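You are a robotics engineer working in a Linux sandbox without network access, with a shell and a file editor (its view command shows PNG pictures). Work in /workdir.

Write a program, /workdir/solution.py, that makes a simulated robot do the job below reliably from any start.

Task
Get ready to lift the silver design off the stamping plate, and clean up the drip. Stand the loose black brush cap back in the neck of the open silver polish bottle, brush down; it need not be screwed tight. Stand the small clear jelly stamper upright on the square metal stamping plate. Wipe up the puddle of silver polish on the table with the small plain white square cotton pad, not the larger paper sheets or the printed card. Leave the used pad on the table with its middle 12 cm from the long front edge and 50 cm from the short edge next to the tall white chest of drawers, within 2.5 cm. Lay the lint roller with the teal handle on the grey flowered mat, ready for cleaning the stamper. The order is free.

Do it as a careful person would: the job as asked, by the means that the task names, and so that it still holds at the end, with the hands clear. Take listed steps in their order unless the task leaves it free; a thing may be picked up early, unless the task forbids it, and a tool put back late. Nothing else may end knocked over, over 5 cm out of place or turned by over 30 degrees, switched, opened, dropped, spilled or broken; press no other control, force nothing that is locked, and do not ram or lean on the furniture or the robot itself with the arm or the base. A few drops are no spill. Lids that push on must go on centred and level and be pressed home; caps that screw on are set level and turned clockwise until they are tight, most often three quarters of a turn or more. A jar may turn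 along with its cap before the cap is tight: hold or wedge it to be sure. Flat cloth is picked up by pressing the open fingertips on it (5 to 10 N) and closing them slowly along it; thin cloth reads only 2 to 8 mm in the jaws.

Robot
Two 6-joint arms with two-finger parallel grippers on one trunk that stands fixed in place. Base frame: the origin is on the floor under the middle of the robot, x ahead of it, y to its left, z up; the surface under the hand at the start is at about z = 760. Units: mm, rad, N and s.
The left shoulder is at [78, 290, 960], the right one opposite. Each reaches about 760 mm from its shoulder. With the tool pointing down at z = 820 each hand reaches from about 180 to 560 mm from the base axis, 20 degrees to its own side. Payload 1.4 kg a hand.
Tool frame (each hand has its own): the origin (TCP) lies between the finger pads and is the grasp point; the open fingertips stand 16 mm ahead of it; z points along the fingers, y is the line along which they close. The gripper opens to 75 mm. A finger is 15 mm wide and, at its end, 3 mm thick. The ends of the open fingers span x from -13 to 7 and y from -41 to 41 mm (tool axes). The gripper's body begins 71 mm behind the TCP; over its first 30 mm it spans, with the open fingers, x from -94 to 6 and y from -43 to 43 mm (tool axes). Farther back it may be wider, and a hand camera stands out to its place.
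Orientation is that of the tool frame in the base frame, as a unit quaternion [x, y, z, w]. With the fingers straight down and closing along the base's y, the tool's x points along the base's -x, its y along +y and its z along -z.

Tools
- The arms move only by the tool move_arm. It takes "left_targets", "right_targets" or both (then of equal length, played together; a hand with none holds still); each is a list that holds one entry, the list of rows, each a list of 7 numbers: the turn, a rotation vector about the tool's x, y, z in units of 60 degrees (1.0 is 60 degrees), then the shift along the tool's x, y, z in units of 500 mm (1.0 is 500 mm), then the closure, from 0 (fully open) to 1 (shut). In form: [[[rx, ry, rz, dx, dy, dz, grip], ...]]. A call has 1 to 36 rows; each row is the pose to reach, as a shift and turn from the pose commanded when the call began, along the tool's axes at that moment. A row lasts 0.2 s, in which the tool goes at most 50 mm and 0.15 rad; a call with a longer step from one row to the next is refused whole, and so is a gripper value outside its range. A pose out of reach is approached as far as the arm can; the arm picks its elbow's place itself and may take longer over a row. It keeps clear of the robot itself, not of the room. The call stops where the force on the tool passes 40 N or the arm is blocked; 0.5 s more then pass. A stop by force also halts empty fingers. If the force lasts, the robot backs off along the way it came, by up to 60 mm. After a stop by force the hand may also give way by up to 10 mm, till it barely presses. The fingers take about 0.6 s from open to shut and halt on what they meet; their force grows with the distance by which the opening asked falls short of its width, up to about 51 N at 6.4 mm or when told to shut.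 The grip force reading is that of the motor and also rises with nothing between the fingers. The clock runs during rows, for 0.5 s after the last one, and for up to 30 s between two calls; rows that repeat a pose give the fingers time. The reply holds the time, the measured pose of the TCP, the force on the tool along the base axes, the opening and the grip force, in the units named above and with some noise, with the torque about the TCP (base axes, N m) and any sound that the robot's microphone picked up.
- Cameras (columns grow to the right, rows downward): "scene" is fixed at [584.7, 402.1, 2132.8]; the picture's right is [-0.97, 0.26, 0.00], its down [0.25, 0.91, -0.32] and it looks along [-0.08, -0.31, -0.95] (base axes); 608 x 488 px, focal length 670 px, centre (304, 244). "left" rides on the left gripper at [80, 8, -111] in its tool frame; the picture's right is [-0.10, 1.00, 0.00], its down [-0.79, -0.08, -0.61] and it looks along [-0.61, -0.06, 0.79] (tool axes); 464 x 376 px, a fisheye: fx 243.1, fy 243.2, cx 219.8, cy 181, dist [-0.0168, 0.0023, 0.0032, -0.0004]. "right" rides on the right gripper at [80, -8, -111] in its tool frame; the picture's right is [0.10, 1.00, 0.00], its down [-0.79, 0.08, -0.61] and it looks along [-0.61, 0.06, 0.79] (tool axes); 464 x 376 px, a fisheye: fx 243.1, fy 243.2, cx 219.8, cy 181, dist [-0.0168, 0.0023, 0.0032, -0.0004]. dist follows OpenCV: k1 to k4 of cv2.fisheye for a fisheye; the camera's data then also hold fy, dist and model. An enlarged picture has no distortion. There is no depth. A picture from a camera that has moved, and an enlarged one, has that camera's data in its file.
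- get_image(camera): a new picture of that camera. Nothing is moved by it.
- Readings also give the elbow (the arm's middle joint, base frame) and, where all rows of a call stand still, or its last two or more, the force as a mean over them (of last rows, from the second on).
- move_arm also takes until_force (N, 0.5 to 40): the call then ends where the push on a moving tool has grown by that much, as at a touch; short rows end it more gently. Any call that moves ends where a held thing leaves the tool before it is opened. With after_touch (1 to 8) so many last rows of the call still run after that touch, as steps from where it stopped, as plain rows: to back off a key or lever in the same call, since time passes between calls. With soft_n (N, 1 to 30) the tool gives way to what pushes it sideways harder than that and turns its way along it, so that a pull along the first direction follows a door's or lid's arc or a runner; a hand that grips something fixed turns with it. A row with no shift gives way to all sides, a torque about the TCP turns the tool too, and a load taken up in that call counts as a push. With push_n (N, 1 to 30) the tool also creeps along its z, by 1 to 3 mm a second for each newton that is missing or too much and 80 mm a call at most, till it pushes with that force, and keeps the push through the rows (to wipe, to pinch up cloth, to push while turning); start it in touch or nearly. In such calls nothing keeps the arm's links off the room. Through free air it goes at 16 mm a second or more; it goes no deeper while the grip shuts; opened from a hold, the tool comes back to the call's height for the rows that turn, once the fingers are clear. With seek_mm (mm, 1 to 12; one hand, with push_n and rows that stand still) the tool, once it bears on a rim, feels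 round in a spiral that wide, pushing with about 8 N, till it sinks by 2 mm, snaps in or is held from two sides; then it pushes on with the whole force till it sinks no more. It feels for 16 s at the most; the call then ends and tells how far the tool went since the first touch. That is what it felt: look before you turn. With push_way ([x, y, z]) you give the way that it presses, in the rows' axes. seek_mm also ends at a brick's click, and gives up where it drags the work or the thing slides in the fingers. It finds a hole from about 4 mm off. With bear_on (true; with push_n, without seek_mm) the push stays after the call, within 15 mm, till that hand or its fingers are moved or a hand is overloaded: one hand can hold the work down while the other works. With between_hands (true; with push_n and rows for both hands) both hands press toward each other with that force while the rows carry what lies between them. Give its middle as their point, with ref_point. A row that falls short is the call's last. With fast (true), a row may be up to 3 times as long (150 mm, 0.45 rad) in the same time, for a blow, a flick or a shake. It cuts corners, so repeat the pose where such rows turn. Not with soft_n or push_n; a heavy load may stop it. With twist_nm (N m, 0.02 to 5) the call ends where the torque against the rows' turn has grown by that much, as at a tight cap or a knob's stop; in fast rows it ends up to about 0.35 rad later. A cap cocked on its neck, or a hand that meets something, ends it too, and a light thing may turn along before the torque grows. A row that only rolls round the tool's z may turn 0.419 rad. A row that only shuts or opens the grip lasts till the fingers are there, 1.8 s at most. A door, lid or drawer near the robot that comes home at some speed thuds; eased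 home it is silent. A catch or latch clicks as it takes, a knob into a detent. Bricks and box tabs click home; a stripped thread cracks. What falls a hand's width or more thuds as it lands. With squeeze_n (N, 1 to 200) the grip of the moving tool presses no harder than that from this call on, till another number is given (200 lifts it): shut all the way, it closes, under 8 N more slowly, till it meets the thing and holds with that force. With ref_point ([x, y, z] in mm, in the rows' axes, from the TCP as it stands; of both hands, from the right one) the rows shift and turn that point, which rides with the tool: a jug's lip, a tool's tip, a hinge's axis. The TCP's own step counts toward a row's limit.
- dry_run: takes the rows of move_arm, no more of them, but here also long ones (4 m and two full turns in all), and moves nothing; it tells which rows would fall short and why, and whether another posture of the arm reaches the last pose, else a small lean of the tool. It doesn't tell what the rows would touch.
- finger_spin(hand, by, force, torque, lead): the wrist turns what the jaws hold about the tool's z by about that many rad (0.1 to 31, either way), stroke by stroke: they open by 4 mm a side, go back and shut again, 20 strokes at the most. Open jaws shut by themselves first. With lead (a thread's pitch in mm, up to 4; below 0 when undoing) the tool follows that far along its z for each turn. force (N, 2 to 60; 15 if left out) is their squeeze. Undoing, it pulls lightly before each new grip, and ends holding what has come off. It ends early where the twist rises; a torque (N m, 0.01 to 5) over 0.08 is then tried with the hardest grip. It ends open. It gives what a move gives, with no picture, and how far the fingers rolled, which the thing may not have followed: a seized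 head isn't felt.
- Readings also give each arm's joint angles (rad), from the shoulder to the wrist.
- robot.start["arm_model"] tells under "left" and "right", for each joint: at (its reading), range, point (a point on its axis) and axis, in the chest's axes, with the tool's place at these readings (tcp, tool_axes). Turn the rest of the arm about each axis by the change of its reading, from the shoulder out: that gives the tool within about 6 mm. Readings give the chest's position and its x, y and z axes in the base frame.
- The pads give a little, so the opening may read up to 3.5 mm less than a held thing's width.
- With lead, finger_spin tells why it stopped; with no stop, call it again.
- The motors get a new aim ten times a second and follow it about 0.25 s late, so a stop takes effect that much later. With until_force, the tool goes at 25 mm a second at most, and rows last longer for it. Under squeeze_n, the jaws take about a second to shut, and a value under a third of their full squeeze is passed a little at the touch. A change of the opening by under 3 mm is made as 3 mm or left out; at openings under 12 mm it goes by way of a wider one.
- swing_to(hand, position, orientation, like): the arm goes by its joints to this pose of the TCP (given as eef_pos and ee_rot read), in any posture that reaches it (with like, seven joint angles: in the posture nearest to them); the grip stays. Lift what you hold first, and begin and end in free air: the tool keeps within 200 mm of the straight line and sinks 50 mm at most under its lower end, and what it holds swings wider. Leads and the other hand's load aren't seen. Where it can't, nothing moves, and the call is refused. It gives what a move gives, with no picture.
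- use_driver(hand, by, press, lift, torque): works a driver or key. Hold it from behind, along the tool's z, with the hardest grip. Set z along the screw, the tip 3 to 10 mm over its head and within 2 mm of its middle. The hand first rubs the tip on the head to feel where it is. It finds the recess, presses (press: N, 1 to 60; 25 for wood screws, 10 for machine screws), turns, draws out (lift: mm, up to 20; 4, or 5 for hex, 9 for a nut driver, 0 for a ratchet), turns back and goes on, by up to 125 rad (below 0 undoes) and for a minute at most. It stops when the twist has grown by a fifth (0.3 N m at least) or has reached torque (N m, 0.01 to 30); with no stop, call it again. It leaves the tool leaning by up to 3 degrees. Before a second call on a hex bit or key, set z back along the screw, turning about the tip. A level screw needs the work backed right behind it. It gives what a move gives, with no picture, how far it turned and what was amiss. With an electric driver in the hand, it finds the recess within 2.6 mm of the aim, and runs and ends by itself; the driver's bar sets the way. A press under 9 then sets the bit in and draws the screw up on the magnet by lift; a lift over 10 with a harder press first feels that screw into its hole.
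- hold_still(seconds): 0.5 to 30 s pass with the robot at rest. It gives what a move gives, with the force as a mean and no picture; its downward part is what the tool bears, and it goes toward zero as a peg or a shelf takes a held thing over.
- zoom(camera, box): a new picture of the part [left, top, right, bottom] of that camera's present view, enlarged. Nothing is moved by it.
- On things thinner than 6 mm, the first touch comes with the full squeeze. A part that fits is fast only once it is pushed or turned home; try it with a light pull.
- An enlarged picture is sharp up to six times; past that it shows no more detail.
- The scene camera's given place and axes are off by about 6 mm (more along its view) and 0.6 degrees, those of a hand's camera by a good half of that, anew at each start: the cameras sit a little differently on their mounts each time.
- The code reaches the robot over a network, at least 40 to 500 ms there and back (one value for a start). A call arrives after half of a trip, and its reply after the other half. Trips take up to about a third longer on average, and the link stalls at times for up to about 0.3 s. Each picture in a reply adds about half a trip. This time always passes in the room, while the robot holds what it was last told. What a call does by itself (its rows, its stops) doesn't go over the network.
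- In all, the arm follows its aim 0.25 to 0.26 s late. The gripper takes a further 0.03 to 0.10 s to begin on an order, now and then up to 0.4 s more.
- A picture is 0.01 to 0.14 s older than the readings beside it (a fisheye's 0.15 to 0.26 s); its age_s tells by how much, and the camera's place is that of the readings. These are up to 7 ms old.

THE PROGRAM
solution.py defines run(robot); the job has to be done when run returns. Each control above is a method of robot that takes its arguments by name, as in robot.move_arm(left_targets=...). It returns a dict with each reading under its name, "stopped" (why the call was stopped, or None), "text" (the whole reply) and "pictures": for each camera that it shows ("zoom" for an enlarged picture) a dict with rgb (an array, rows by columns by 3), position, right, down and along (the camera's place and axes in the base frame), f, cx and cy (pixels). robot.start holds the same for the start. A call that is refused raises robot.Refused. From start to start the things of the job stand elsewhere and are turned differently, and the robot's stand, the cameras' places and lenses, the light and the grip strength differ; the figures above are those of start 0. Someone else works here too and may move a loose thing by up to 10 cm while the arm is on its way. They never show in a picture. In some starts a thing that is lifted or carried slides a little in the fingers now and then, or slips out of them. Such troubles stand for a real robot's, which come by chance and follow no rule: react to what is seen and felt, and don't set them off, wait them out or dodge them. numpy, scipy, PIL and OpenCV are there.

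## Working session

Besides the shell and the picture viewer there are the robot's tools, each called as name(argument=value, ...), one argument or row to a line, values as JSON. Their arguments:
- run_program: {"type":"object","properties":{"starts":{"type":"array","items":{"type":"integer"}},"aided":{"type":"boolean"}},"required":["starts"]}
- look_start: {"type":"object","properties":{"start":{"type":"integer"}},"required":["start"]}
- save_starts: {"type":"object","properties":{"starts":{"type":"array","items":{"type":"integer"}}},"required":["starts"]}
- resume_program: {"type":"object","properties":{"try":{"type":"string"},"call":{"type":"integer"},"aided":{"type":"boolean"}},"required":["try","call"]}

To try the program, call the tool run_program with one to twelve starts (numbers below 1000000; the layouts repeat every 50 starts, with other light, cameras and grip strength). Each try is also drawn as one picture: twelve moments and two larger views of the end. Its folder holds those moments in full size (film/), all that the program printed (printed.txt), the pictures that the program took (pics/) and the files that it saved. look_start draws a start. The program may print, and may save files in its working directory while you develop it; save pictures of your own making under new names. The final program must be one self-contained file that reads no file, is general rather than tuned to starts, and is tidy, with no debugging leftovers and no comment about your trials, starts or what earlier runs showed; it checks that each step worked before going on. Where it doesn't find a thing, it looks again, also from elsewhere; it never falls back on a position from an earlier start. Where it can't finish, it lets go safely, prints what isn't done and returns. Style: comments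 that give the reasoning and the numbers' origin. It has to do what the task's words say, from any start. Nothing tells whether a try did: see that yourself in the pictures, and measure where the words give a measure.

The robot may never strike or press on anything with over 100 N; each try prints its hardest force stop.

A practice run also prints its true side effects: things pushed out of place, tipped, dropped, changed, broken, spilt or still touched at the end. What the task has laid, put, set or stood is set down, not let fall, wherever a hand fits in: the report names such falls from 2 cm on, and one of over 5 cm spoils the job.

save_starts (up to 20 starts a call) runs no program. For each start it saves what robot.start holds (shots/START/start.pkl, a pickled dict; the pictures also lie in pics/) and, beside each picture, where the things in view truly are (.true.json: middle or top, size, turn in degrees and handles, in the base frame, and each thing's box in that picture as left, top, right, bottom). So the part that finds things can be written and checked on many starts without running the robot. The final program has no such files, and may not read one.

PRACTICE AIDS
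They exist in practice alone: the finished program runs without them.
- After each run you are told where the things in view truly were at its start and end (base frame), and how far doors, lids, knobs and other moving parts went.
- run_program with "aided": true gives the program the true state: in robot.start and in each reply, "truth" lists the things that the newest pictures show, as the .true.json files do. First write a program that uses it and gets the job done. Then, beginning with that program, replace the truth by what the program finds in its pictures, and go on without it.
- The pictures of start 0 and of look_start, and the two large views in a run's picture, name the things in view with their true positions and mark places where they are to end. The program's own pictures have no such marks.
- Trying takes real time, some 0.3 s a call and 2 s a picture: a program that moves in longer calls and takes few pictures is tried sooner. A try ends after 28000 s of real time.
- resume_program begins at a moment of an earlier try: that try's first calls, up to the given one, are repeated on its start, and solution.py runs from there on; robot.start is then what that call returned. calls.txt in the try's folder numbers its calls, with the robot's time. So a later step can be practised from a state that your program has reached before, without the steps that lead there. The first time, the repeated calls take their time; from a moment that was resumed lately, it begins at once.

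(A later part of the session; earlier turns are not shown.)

View /workdir/v/a.png

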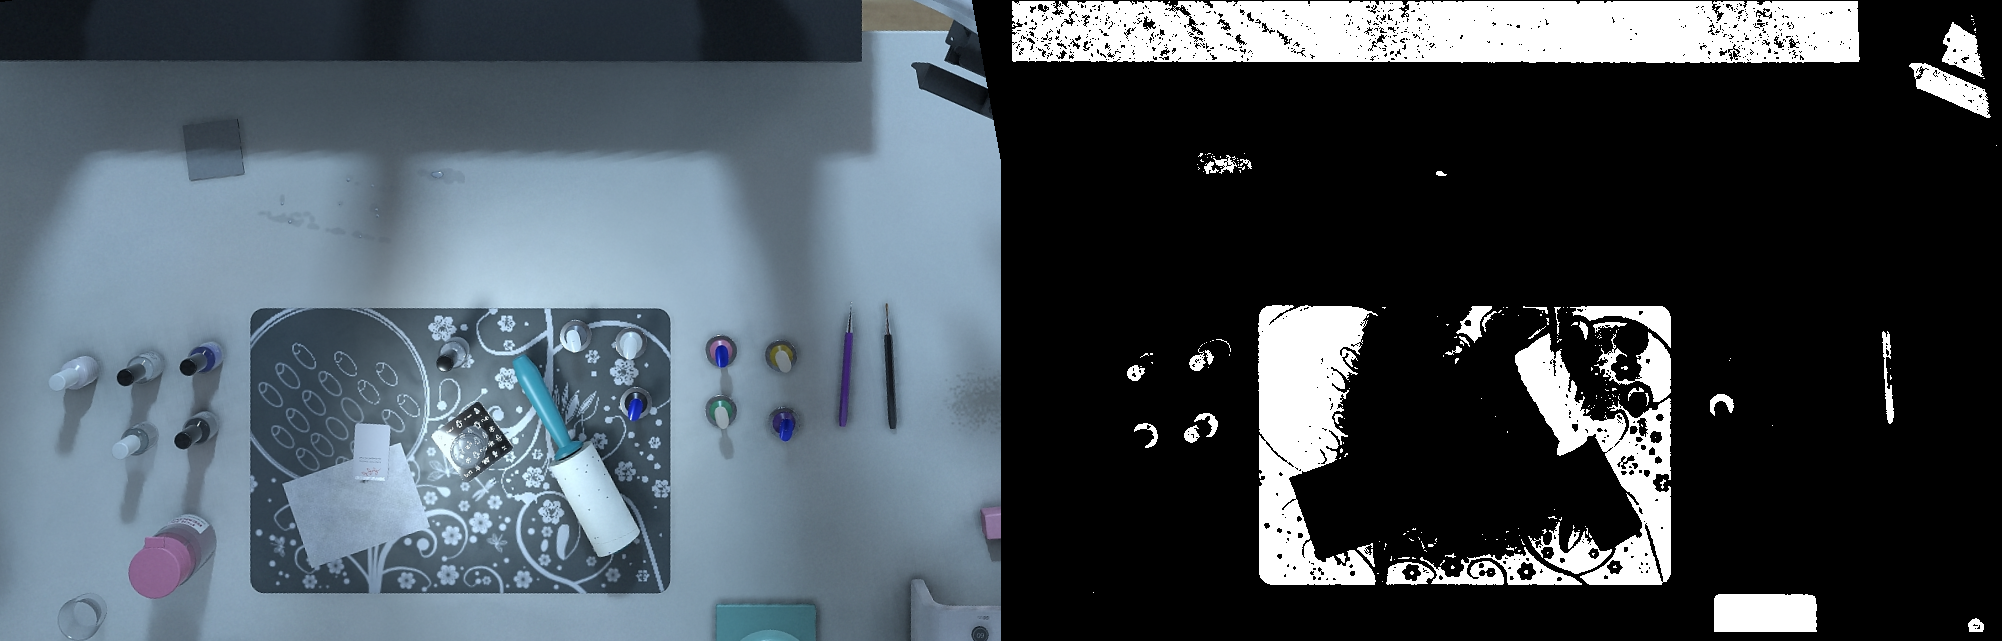

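```bash
cd /workdir && sed -n 1,135p src/b_outline.py | grep -n "class Plan" -A48 | head -80; cat > t126.py <<'EOF'
"handle/mat colours after white balance, first and last surveys"
import sys,numpy as np,cv2
from scipy import ndimage
from t125 import *
def find(plan,teal):
    R=M.ROLLER
    teal=plan.overhead(np.uint8(teal),R.z)
    labels,count=ndimage.label(M.broad(teal,3/plan.step));found=[]
    for label in range(1,count+1):
        xy=np.float64(plan.points[labels==label][:,:2])
        _,spread,(along,_)=np.linalg.svd(xy-xy.mean(0),full_matrices=False)
        length,width=np.sqrt(12/len(xy))*spread
        if 70<length<135 and 12<width<32:
            for axis in (along,-along):
                start=xy.mean(0)+axis*((xy-xy.mean(0))@axis).min()+R.radius*axis
                found.append((*R.fit(plan.view,np.append(start,np.arctan2(axis[1],axis[0])),8),length,width))
    return sorted(found,key=lambda f:-f[1])
M.Survey.seek=lambda *a:None;M.Survey._stands=lambda *a:[];M.Survey._clutter=lambda *a:[]
for run in sys.argv[1:]:
  for which in (0,-1):
    try: S=last_survey(run,which)
    except Exception as e: print(run,which,'ERR',repr(e)[:60]);continue
    plan=S.wide
    h,s,_=cv2.split(cv2.cvtColor(cv2.GaussianBlur(plan.view.rgb,(0,0),1),cv2.COLOR_RGB2HSV))
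    old=find(plan,(np.abs(h-94.0)<14)&(s>75))
    rgb=plan.blurred(plan.view.rgb,1.0);white=np.percentile(rgb[plan.seen],75,axis=0)
    h,s,_=cv2.split(cv2.cvtColor(np.float32(rgb/white),cv2.COLOR_RGB2HSV))
    new=find(plan,(np.abs(h-188)<28)&(s>0.3))
    f=lambda r:'none' if not r else f'{r[0][1]:.2f} {r[0][2]:.0f}x{r[0][3]:.0f}'
    x=new[0][0];pts=M.grid(M.lifted(x,M.ROLLER.z+8)-55*M.heading(x[2]),(35,5),1.,x[2])
    hh,ss=plan.view.sample(pts,h),plan.view.sample(pts,s)
    mat=S.on_mat(plan.points,10)
    print(run,which,white.round(),'old',f(old),'new',f(new),'hue',np.percentile(hh,[5,95]).round(),'sat',np.percentile(ss,[5,50]).round(2),'mat sat',np.percentile(s[mat],[50,90]).round(2),flush=True)
EOF
nproc; ls -d runs/07[234]_* | xargs -n1 basename | xargs -P4 -n3 python t126.py 2>&1 | sort
```

```text
90:class Plan(Edges):
91-    """Views from one place as one picture of a level rectangle, as if taken straight from above."""
92-
93-    def __init__(self, views, centre, half, step, margin=0.0):
94-        self.points, self.step, self.z = np.float32(grid(centre, np.add(half, margin), step)), step, centre[2]
95-        eye = views[0].C
96-        cy, cx, f = (eye - self.points[0, 0]) / step + [0.5, 0.5, 0]
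97-        super().__init__(View(dict(rgb=mosaic(views, self.points).astype(np.uint8), position=eye, right=[0, 1, 0],
98-                                   down=[1, 0, 0], along=-UP, f=f, cx=cx, cy=cy)), 1.2)
99-        shade, skip = np.log(grey(self.view.rgb) + 12), int(4 / step)
100-        coarse, rim = shade[::skip, ::skip], int(margin / 4) + 1
101-        ground = ndimage.percentile_filter(coarse[rim:-rim, rim:-rim], 30, 31)  # of the 12 cm around
102-        self.relief = shade - cv2.resize(np.pad(ground, rim, "edge"), tuple(self.view.size))
103-
104-    def map(self, function):
105-        return in_parts(function, self.points, 100)
106-
107-    def blurred(self, image, mm):
108-        return cv2.GaussianBlur(np.float32(image), (0, 0), mm / self.step)
109-
110-    def distance_to(self, mask):
111-        """A function that gives the level distance of points from a mask; large outside the plan."""
112-        nearness = np.maximum(100 - self.step * cv2.distanceTransform(np.uint8(~mask), cv2.DIST_L2, 5), 0)
113-        return lambda points: 100 - lookup(nearness, (points[..., 1::-1] - self.points[0, 0, 1::-1]) / self.step)
114-
115-    def overhead(self, image, z):
116-        """An image of this plan, moved so that what is z high appears straight over its place."""
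117-        zoom = self.zoom(z)
118-        warp = np.column_stack([zoom * np.eye(2), (1 - zoom) * self.view.centre])
119-        return cv2.warpAffine(image, warp, tuple(self.view.size), flags=cv2.INTER_LINEAR | cv2.WARP_INVERSE_MAP)
120-
121-    def zoom(self, z):
122-        return (self.view.C[2] - self.z) / (self.view.C[2] - z)
123-
124-    def scan(self, lines):
125-        """Scores at every place for an outline that is given round the origin, at about one height."""
126-        z = np.concatenate(lines)[:, 2].mean()
127-        ends = [polyline(line[:, 1::-1], 8) * self.zoom(z) / self.step for line in lines]
128-        t = unit(np.concatenate([np.diff(e, axis=0) for e in ends]) + 1e-9)
129-        uv = np.round(np.concatenate([(e[1:] + e[:-1]) / 2 for e in ends])).astype(int)
130-        half, total = np.abs(uv).max(), 0
131-        for channel, weight in enumerate((t[:, 1] ** 2 - t[:, 0] ** 2, -2 * t[:, 0] * t[:, 1])):
132-            kernel = np.zeros((2 * half + 1,) * 2, np.float32)
133-            np.add.at(kernel, (uv[:, 1] + half, uv[:, 0] + half), weight / len(uv))
134-            total = total + cv2.filter2D(self.field[..., channel], -1, kernel, borderType=cv2.BORDER_CONSTANT)
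135-        return self.overhead(total, z)
2
      ~~~^^^
      ~~~^^^
    x=new[0][0];pts=M.grid(M.lifted(x,M.ROLLER.z+8)-55*M.heading(x[2]),(35,5),1.,x[2])
    x=new[0][0];pts=M.grid(M.lifted(x,M.ROLLER.z+8)-55*M.heading(x[2]),(35,5),1.,x[2])
  File "/workdir/t126.py", line 30, in <module>
  File "/workdir/t126.py", line 30, in <module>
072_start202 -1 [171. 168. 167.] old 1.00 105x19 new 1.00 105x20 hue [190. 192.] sat [0.53 0.58] mat sat [0.12 0.15]
072_start202 0 [171. 168. 167.] old 1.00 105x19 new 1.00 105x20 hue [190. 192.] sat [0.53 0.58] mat sat [0.12 0.15]
072_start204 -1 [179. 172. 164.] old 0.78 109x21 new 0.78 109x22 hue [191. 195.] sat [0.39 0.59] mat sat [0.12 0.15]
072_start204 0 [177. 170. 163.] old 1.05 106x19 new 1.05 110x20 hue [190. 191.] sat [0.53 0.58] mat sat [0.12 0.15]
072_start206 -1 [140. 144. 150.] old 0.94 108x21 new 0.94 107x20 hue [190. 192.] sat [0.37 0.56] mat sat [0.05 0.12]
072_start206 0 [140. 144. 150.] old 0.95 108x21 new 0.95 107x20 hue [190. 191.] sat [0.37 0.57] mat sat [0.05 0.12]
072_start209 -1 [141. 143. 146.] old 0.82 107x22 new 0.82 105x21 hue [189. 192.] sat [0.37 0.53] mat sat [0.1  0.13]
072_start209 0 [141. 143. 145.] old 0.95 99x19 new 0.95 99x19 hue [190. 191.] sat [0.48 0.58] mat sat [0.11 0.13]
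072_start210 -1 [168. 171. 172.] old 0.80 105x22 new 0.80 105x21 hue [189. 192.] sat [0.39 0.56] mat sat [0.1  0.13]
072_start210 0 [167. 170. 172.] old 0.85 94x19 new 0.85 92x19 hue [187. 191.] sat [0.4  0.58] mat sat [0.11 0.13]
072_start213 -1 [181. 175. 167.] old 0.91 106x21 new 0.91 107x22 hue [192. 195.] sat [0.4  0.52] mat sat [0.12 0.15]
072_start213 0 [181. 174. 167.] old 1.06 99x18 new 1.05 100x19 hue [190. 191.] sat [0.52 0.56] mat sat [0.12 0.15]
072_start215 -1 [144. 143. 148.] old 1.02 109x20 new 1.02 109x19 hue [191. 193.] sat [0.45 0.57] mat sat [0.05 0.12]
072_start215 0 [144. 143. 148.] old 1.02 110x20 new 1.02 109x19 hue [191. 194.] sat [0.45 0.57] mat sat [0.05 0.12]
072_start217 -1 [160. 168. 172.] old 0.87 104x22 new 0.88 102x21 hue [190. 192.] sat [0.35 0.56] mat sat [0.11 0.13]
072_start217 0 [158. 166. 170.] old 1.08 107x21 new 1.08 106x20 hue [191. 192.] sat [0.45 0.55] mat sat [0.11 0.13]
072_start218 -1 [160. 161. 161.] old 0.88 104x22 new 0.88 103x22 hue [189. 192.] sat [0.37 0.56] mat sat [0.1  0.13]
072_start218 0 [160. 160. 161.] old 0.95 108x20 new 0.95 109x20 hue [190. 192.] sat [0.49 0.57] mat sat [0.11 0.13]
072_start221 -1 [141. 141. 138.] old 0.76 106x19 new 0.76 107x19 hue [190. 192.] sat [0.43 0.58] mat sat [0.11 0.13]
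072_start221 0 [141. 141. 138.] old 0.90 96x19 new 0.90 96x19 hue [188. 192.] sat [0.44 0.59] mat sat [0.11 0.13]
072_start224 -1 [162. 157. 155.] old 0.87 98x21 new 0.87 99x22 hue [191. 193.] sat [0.41 0.52] mat sat [0.11 0.14]
072_start224 0 [160. 156. 153.] old 0.97 109x19 new 0.97 110x20 hue [190. 192.] sat [0.39 0.54] mat sat [0.11 0.14]
072_start225 -1 [154. 149. 146.] old 0.87 97x21 new 0.87 97x21 hue [190. 192.] sat [0.4  0.54] mat sat [0.11 0.13]
072_start225 0 [153. 148. 145.] old 1.13 100x19 new 1.13 100x19 hue [191. 193.] sat [0.41 0.54] mat sat [0.11 0.13]
073_start227 -1 [162. 162. 161.] old 0.83 108x22 new 0.83 108x22 hue [187. 189.] sat [0.32 0.55] mat sat [0.08 0.12]
073_start227 0 [162. 161. 161.] old 0.99 113x21 new 0.99 113x21 hue [190. 192.] sat [0.49 0.58] mat sat [0.08 0.12]
073_start228 -1 [183. 183. 183.] old 0.90 103x22 new 0.91 103x22 hue [190. 192.] sat [0.42 0.56] mat sat [0.1  0.14]
073_start228 0 [182. 182. 182.] old 0.99 111x20 new 0.99 111x20 hue [190. 192.] sat [0.37 0.53] mat sat [0.1  0.14]
073_start230 -1 [158. 147. 141.] old 1.01 104x21 new 1.01 105x22 hue [191. 196.] sat [0.39 0.54] mat sat [0.12 0.15]
073_start230 0 [158. 147. 141.] old 1.04 98x17 new 1.04 99x18 hue [189. 193.] sat [0.45 0.56] mat sat [0.13 0.15]
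073_start232 -1 [187. 185. 182.] old 0.78 96x21 new 0.78 96x21 hue [190. 191.] sat [0.5  0.57] mat sat [0.09 0.12]
073_start232 0 [186. 184. 181.] old 0.98 94x18 new 0.98 94x18 hue [190. 191.] sat [0.52 0.57] mat sat [0.09 0.12]
073_start233 -1 [178. 175. 176.] old 0.88 105x23 new 0.88 105x23 hue [192. 197.] sat [0.4  0.58] mat sat [0.14 0.18]
073_start233 0 [178. 175. 176.] old 0.90 103x19 new 0.91 103x19 hue [190. 195.] sat [0.35 0.54] mat sat [0.14 0.18]
073_start234 -1 [157. 156. 161.] old 0.89 111x20 new 0.89 110x20 hue [190. 193.] sat [0.4  0.57] mat sat [0.04 0.1 ]
073_start234 0 [157. 156. 161.] old 0.89 111x21 new 0.89 111x20 hue [190. 193.] sat [0.4  0.57] mat sat [0.04 0.1 ]
073_start241 -1 ERR IndexError('list index out of range')
073_start241 0 ERR IndexError('list index out of range')
073_start242 -1 [139. 138. 144.] old 0.84 107x22 new 0.83 106x22 hue [187. 188.] sat [0.3  0.49] mat sat [0.05 0.12]
073_start242 0 [138. 137. 143.] old 1.12 105x20 new 1.11 105x19 hue [191. 192.] sat [0.53 0.58] mat sat [0.05 0.11]
073_start243 -1 [158. 154. 161.] old 0.89 110x21 new 0.89 110x21 hue [184. 189.] sat [0.34 0.52] mat sat [0.03 0.09]
073_start243 0 [157. 154. 161.] old 0.92 96x18 new 0.92 95x18 hue [188. 191.] sat [0.48 0.57] mat sat [0.04 0.09]
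074_start244 -1 [170. 170. 170.] old 0.82 113x23 new 0.82 112x23 hue [189. 190.] sat [0.44 0.55] mat sat [0.08 0.12]
074_start244 0 [169. 170. 170.] old 0.95 94x19 new 0.95 94x19 hue [190. 191.] sat [0.53 0.58] mat sat [0.08 0.12]
074_start245 -1 [169. 167. 167.] old 0.75 112x22 new 0.75 112x22 hue [190. 193.] sat [0.36 0.53] mat sat [0.12 0.14]
074_start245 0 [168. 167. 167.] old 0.97 98x19 new 0.97 98x19 hue [190. 192.] sat [0.47 0.56] mat sat [0.12 0.14]
074_start246 -1 [135. 159. 178.] old 0.26 92x24 new 0.79 115x20 hue [183. 187.] sat [0.26 0.47] mat sat [0.05 0.15]
074_start246 0 [135. 158. 178.] old 1.01 110x24 new 1.01 107x19 hue [189. 191.] sat [0.43 0.55] mat sat [0.05 0.13]
074_start247 -1 [142. 136. 127.] old 0.89 108x22 new 0.89 109x23 hue [193. 198.] sat [0.47 0.59] mat sat [0.16 0.22]
074_start247 0 [141. 135. 126.] old 1.08 95x19 new 1.08 96x19 hue [189. 191.] sat [0.44 0.55] mat sat [0.16 0.21]
074_start248 -1 [166. 163. 157.] old 0.89 104x22 new 0.89 105x22 hue [192. 198.] sat [0.41 0.58] mat sat [0.14 0.19]
074_start248 0 [165. 163. 157.] old 0.97 112x20 new 0.97 112x21 hue [191. 192.] sat [0.43 0.51] mat sat [0.14 0.18]
074_start249 -1 [163. 162. 158.] old 0.78 110x22 new 0.78 110x23 hue [189. 192.] sat [0.36 0.57] mat sat [0.1  0.13]
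074_start249 0 [163. 162. 158.] old 0.96 102x20 new 0.96 103x20 hue [189. 192.] sat [0.5  0.58] mat sat [0.1  0.13]
074_start252 -1 [162. 162. 162.] old 0.85 107x22 new 0.85 107x22 hue [189. 192.] sat [0.37 0.56] mat sat [0.11 0.13]
074_start252 0 [160. 160. 160.] old 0.99 102x20 new 0.99 102x20 hue [190. 191.] sat [0.39 0.56] mat sat [0.11 0.13]
074_start284 -1 [173. 166. 163.] old 0.87 98x21 new 0.87 99x21 hue [192. 197.] sat [0.41 0.55] mat sat [0.12 0.16]
074_start284 0 [173. 166. 162.] old 0.97 107x19 new 0.97 107x20 hue [190. 191.] sat [0.43 0.56] mat sat [0.13 0.16]
074_start488 -1 [145. 146. 151.] old 0.95 96x22 new 0.95 95x21 hue [190. 191.] sat [0.46 0.55] mat sat [0.07 0.12]
074_start488 0 [142. 143. 148.] old 0.97 101x19 new 0.97 100x19 hue [190. 191.] sat [0.59 0.61] mat sat [0.07 0.11]
074_start489 -1 [184. 168. 157.] old 0.82 108x21 new 0.82 110x23 hue [192. 198.] sat [0.43 0.55] mat sat [0.12 0.18]
074_start489 0 [181. 165. 155.] old 0.94 96x14 new 0.94 91x18 hue [189. 191.] sat [0.35 0.48] mat sat [0.12 0.17]
IndexError: list index out of range
IndexError: list index out of range
Traceback (most recent call last):
Traceback (most recent call last):
```

```bash
cd /workdir && sed -i 's/    x=new\[0\]\[0\];/    if not new: print(run,which,white.round(),"old",f(old),"new none");Image.fromarray(plan.view.rgb).save(f"v\/{run}.png");continue\n    x=new[0][0];/; s/np.abs(h-188)<28)&(s>0.3)/np.abs(h-190)<22)\&(s>0.29)/' t126.py && echo 073_start236 073_start237 073_start240 074_start256 074_start265 074_start246 | xargs -P2 -n3 python t126.py 2>&1 | sort
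```

```text
073_start236 -1 [151. 150. 156.] old 0.73 111x23 new 0.73 111x23 hue [188. 189.] sat [0.33 0.57] mat sat [0.08 0.12]
073_start236 0 [120. 121. 125.] old none new none
073_start237 -1 [153. 151. 153.] old 0.91 97x22 new 0.91 97x22 hue [189. 191.] sat [0.42 0.54] mat sat [0.06 0.11]
073_start237 0 [153. 150. 152.] old 0.93 109x20 new 0.93 109x20 hue [189. 191.] sat [0.49 0.55] mat sat [0.07 0.1 ]
073_start240 -1 [187. 181. 183.] old 0.74 103x17 new 0.74 104x17 hue [185. 188.] sat [0.35 0.5 ] mat sat [0.05 0.09]
073_start240 0 [185. 180. 182.] old 0.97 101x19 new 0.97 102x19 hue [190. 192.] sat [0.37 0.56] mat sat [0.05 0.09]
074_start246 -1 [135. 159. 178.] old 0.26 92x24 new 0.79 115x20 hue [183. 187.] sat [0.26 0.47] mat sat [0.05 0.15]
074_start246 0 [135. 158. 178.] old 1.01 110x24 new 1.01 107x20 hue [189. 191.] sat [0.42 0.55] mat sat [0.05 0.13]
074_start256 -1 [153. 154. 161.] old 0.87 102x22 new 0.87 101x22 hue [188. 191.] sat [0.4  0.57] mat sat [0.07 0.12]
074_start256 0 [113. 117. 126.] old none new none
074_start265 -1 [142. 141. 147.] old 0.75 111x23 new 0.75 111x23 hue [186. 189.] sat [0.31 0.57] mat sat [0.07 0.12]
074_start265 0 [112. 113. 119.] old none new none
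```

```bash
cd /workdir && python - <<'EOF'
from ed import *
sub('g_errand.py','''        """Carries the thing to over another frame, as low as is clear, so that a slip does no harm."""
''','''        """Carries the thing to over another frame, as low as is clear, so that a slip does no harm.

        It goes at 50 mm a second: the soft shoulder lags as the arm folds, and at 125 the hand dips by 2 cm.
        """
''')
sub('g_errand.py','for p, R in ends], step=25)','for p, R in ends], step=10)')
sub('e_things.py','''        """Tries each long teal patch as the handle, either way round."""
        hue, saturation, _ = cv2.split(cv2.cvtColor(cv2.GaussianBlur(plan.view.rgb, (0, 0), 1), cv2.COLOR_RGB2HSV))
        teal = plan.overhead(np.uint8((np.abs(hue - 94.0) < 14) & (saturation > 75)), self.z)
''','''        """Tries each long teal patch as the handle, either way round.

        With the table taken as white, whatever the light, its saturation is about 0.55 and the mat's under 0.25.
        """
        rgb = plan.blurred(plan.view.rgb, 1.0)
        rgb /= np.percentile(rgb[plan.seen], 75, axis=0) + 1
        hue, saturation, _ = cv2.split(cv2.cvtColor(rgb, cv2.COLOR_RGB2HSV))
        teal = plan.overhead(np.uint8((np.abs(hue - 190) < 22) & (saturation > 0.29)), self.z)
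''')
sub('f_survey.py','''        return shape is not PAD or not self.on_mat(lifted(x, MAT_Z), 0)  # the sheets lie on the mat
''','''        if shape is PAD:  # the sheets lie on the mat, and the robot's stand has square corners
            return not self.on_mat(lifted(x, MAT_Z), 0) and self.robot_stand[0](x) > 10
        return True
''')
EOF
grep -n "seen" src/b_outline.py; python lint.py; python t125.py 074_start246 | sed -n '1p;$p'
python - <<'EOF'
# how near does a real pad ever lie to the stand?  (all saved starts)
import glob,json,numpy as np,dev
M=dev.load();st=M.robot_stand(0.)[0];out=[]
for f in glob.glob('shots/*/pics/*scene.true.json'):
    for t in json.load(open(f)):
        if isinstance(t,dict) and t.get('name')=='cotton pad': out.append((round(float(st(np.array(t['middle'][:2],float)))),f.split('/')[1]))
print(len(out),sorted(out)[:8])
EOF
```

```text
15:        self.seen = seen = ndimage.minimum_filter(view.rgb.max(2), int(6 * blur)) > 0
16:        grain = 4 * np.percentile(energy[seen], 15) if seen.any() else 1.0
18:        self.field *= (seen / (2 * energy + grain + 1e-4))[..., None]
local blocks x 905
local judge plan 949
local judge x 949
local lines eye 1017
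local find expected 1107
local misleading turns 1426
local grips arm 1546
local grips arm 1566
local grips arm 1636
2231 lines []
{'the plate': array([544.  ,  59.74,   0.64]), 'the stamper': array([542.7 ,  60.74]), 'the lint roller': array([548.01, 158.06,   0.5 ]), 'the cotton pad': array([ 253.22, -197.78,    0.12])}
[(array([548.01, 158.06,   0.5 ]), np.float32(0.79168075)), (array([449.07, 110.43,  -2.74]), np.float32(0.31097257)), (array([711.2 , 299.81,  -1.56]), np.float32(0.28457913)), (array([707.23, 407.93,   1.61]), np.float32(0.2790127))]
0 []
```

```bash
cd /workdir && ls shots | wc -l; f=$(ls shots/*/pics/*scene*true.json | head -1); echo $f; head -c 500 $f; python - <<'EOF'
import glob,json,numpy as np,dev
M=dev.load();st=M.robot_stand(0.)[0];out=[]
for f in glob.glob('shots/*/pics/*.true.json'):
    d=json.load(open(f));d=d if isinstance(d,list) else d.get('things',d)
    for t in (d if isinstance(d,list) else d.values()):
        if isinstance(t,dict) and 'cotton pad' in json.dumps(t)[:60]:
            out.append((round(float(st(np.array(t['middle'][:2],float)))),f.split('/')[1]))
print(len(set(out)),sorted(set(out))[:8])
EOF
```

```text
42
shots/0/pics/000_scene.true.json
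{"time_s": 0.0, "things": [{"name": "polish brush cap", "centre": [641.0, 35.0, 770.0], "size": [16.0, 16.0, 61.0], "yaw": 32.0, "tilt": 90, "foot_top_z": [762.0, 778.0], "box": [222, 292, 247, 313]}, {"name": "silver stamping polish", "centre": [564.0, 45.0, 785.0], "size": [28.0, 28.0, 47.0], "yaw": -66.0, "tilt": 0, "foot_top_z": [761.0, 808.0], "box": [263, 290, 277, 306]}, {"name": "jelly stamper", "centre": [654.0, 183.0, 784.0], "size": [34.0, 34.0, 46.0], "yaw": -109.0, "tilt": 0, "foot_Traceback (most recent call last):
  File "<stdin>", line 7, in <module>
KeyError: 'middle'
```

```bash
cd /workdir && python - <<'EOF'
import glob,json,numpy as np,dev
M=dev.load();st=M.robot_stand(0.)[0];out=[]
for f in glob.glob('shots/*/pics/*.true.json'):
    for t in json.load(open(f))['things']:
        if t['name']=='cotton pad': out.append((round(float(st(np.array(t['centre'][:2],float)))),f.split('/')[1]))
print(len(set(out)),sorted(set(out))[:8])
EOF
python -c "import dev;open('solution.py','w').write(dev.source())"; cp solution.py solution_080.py; cp -r src src_080; diff solution_074.py solution.py | grep -c '^[<>]'
```

```text
42 [(131, '17'), (131, '23'), (131, '28'), (131, '41'), (131, '46'), (131, '47'), (131, '8'), (181, '1')]
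22
```

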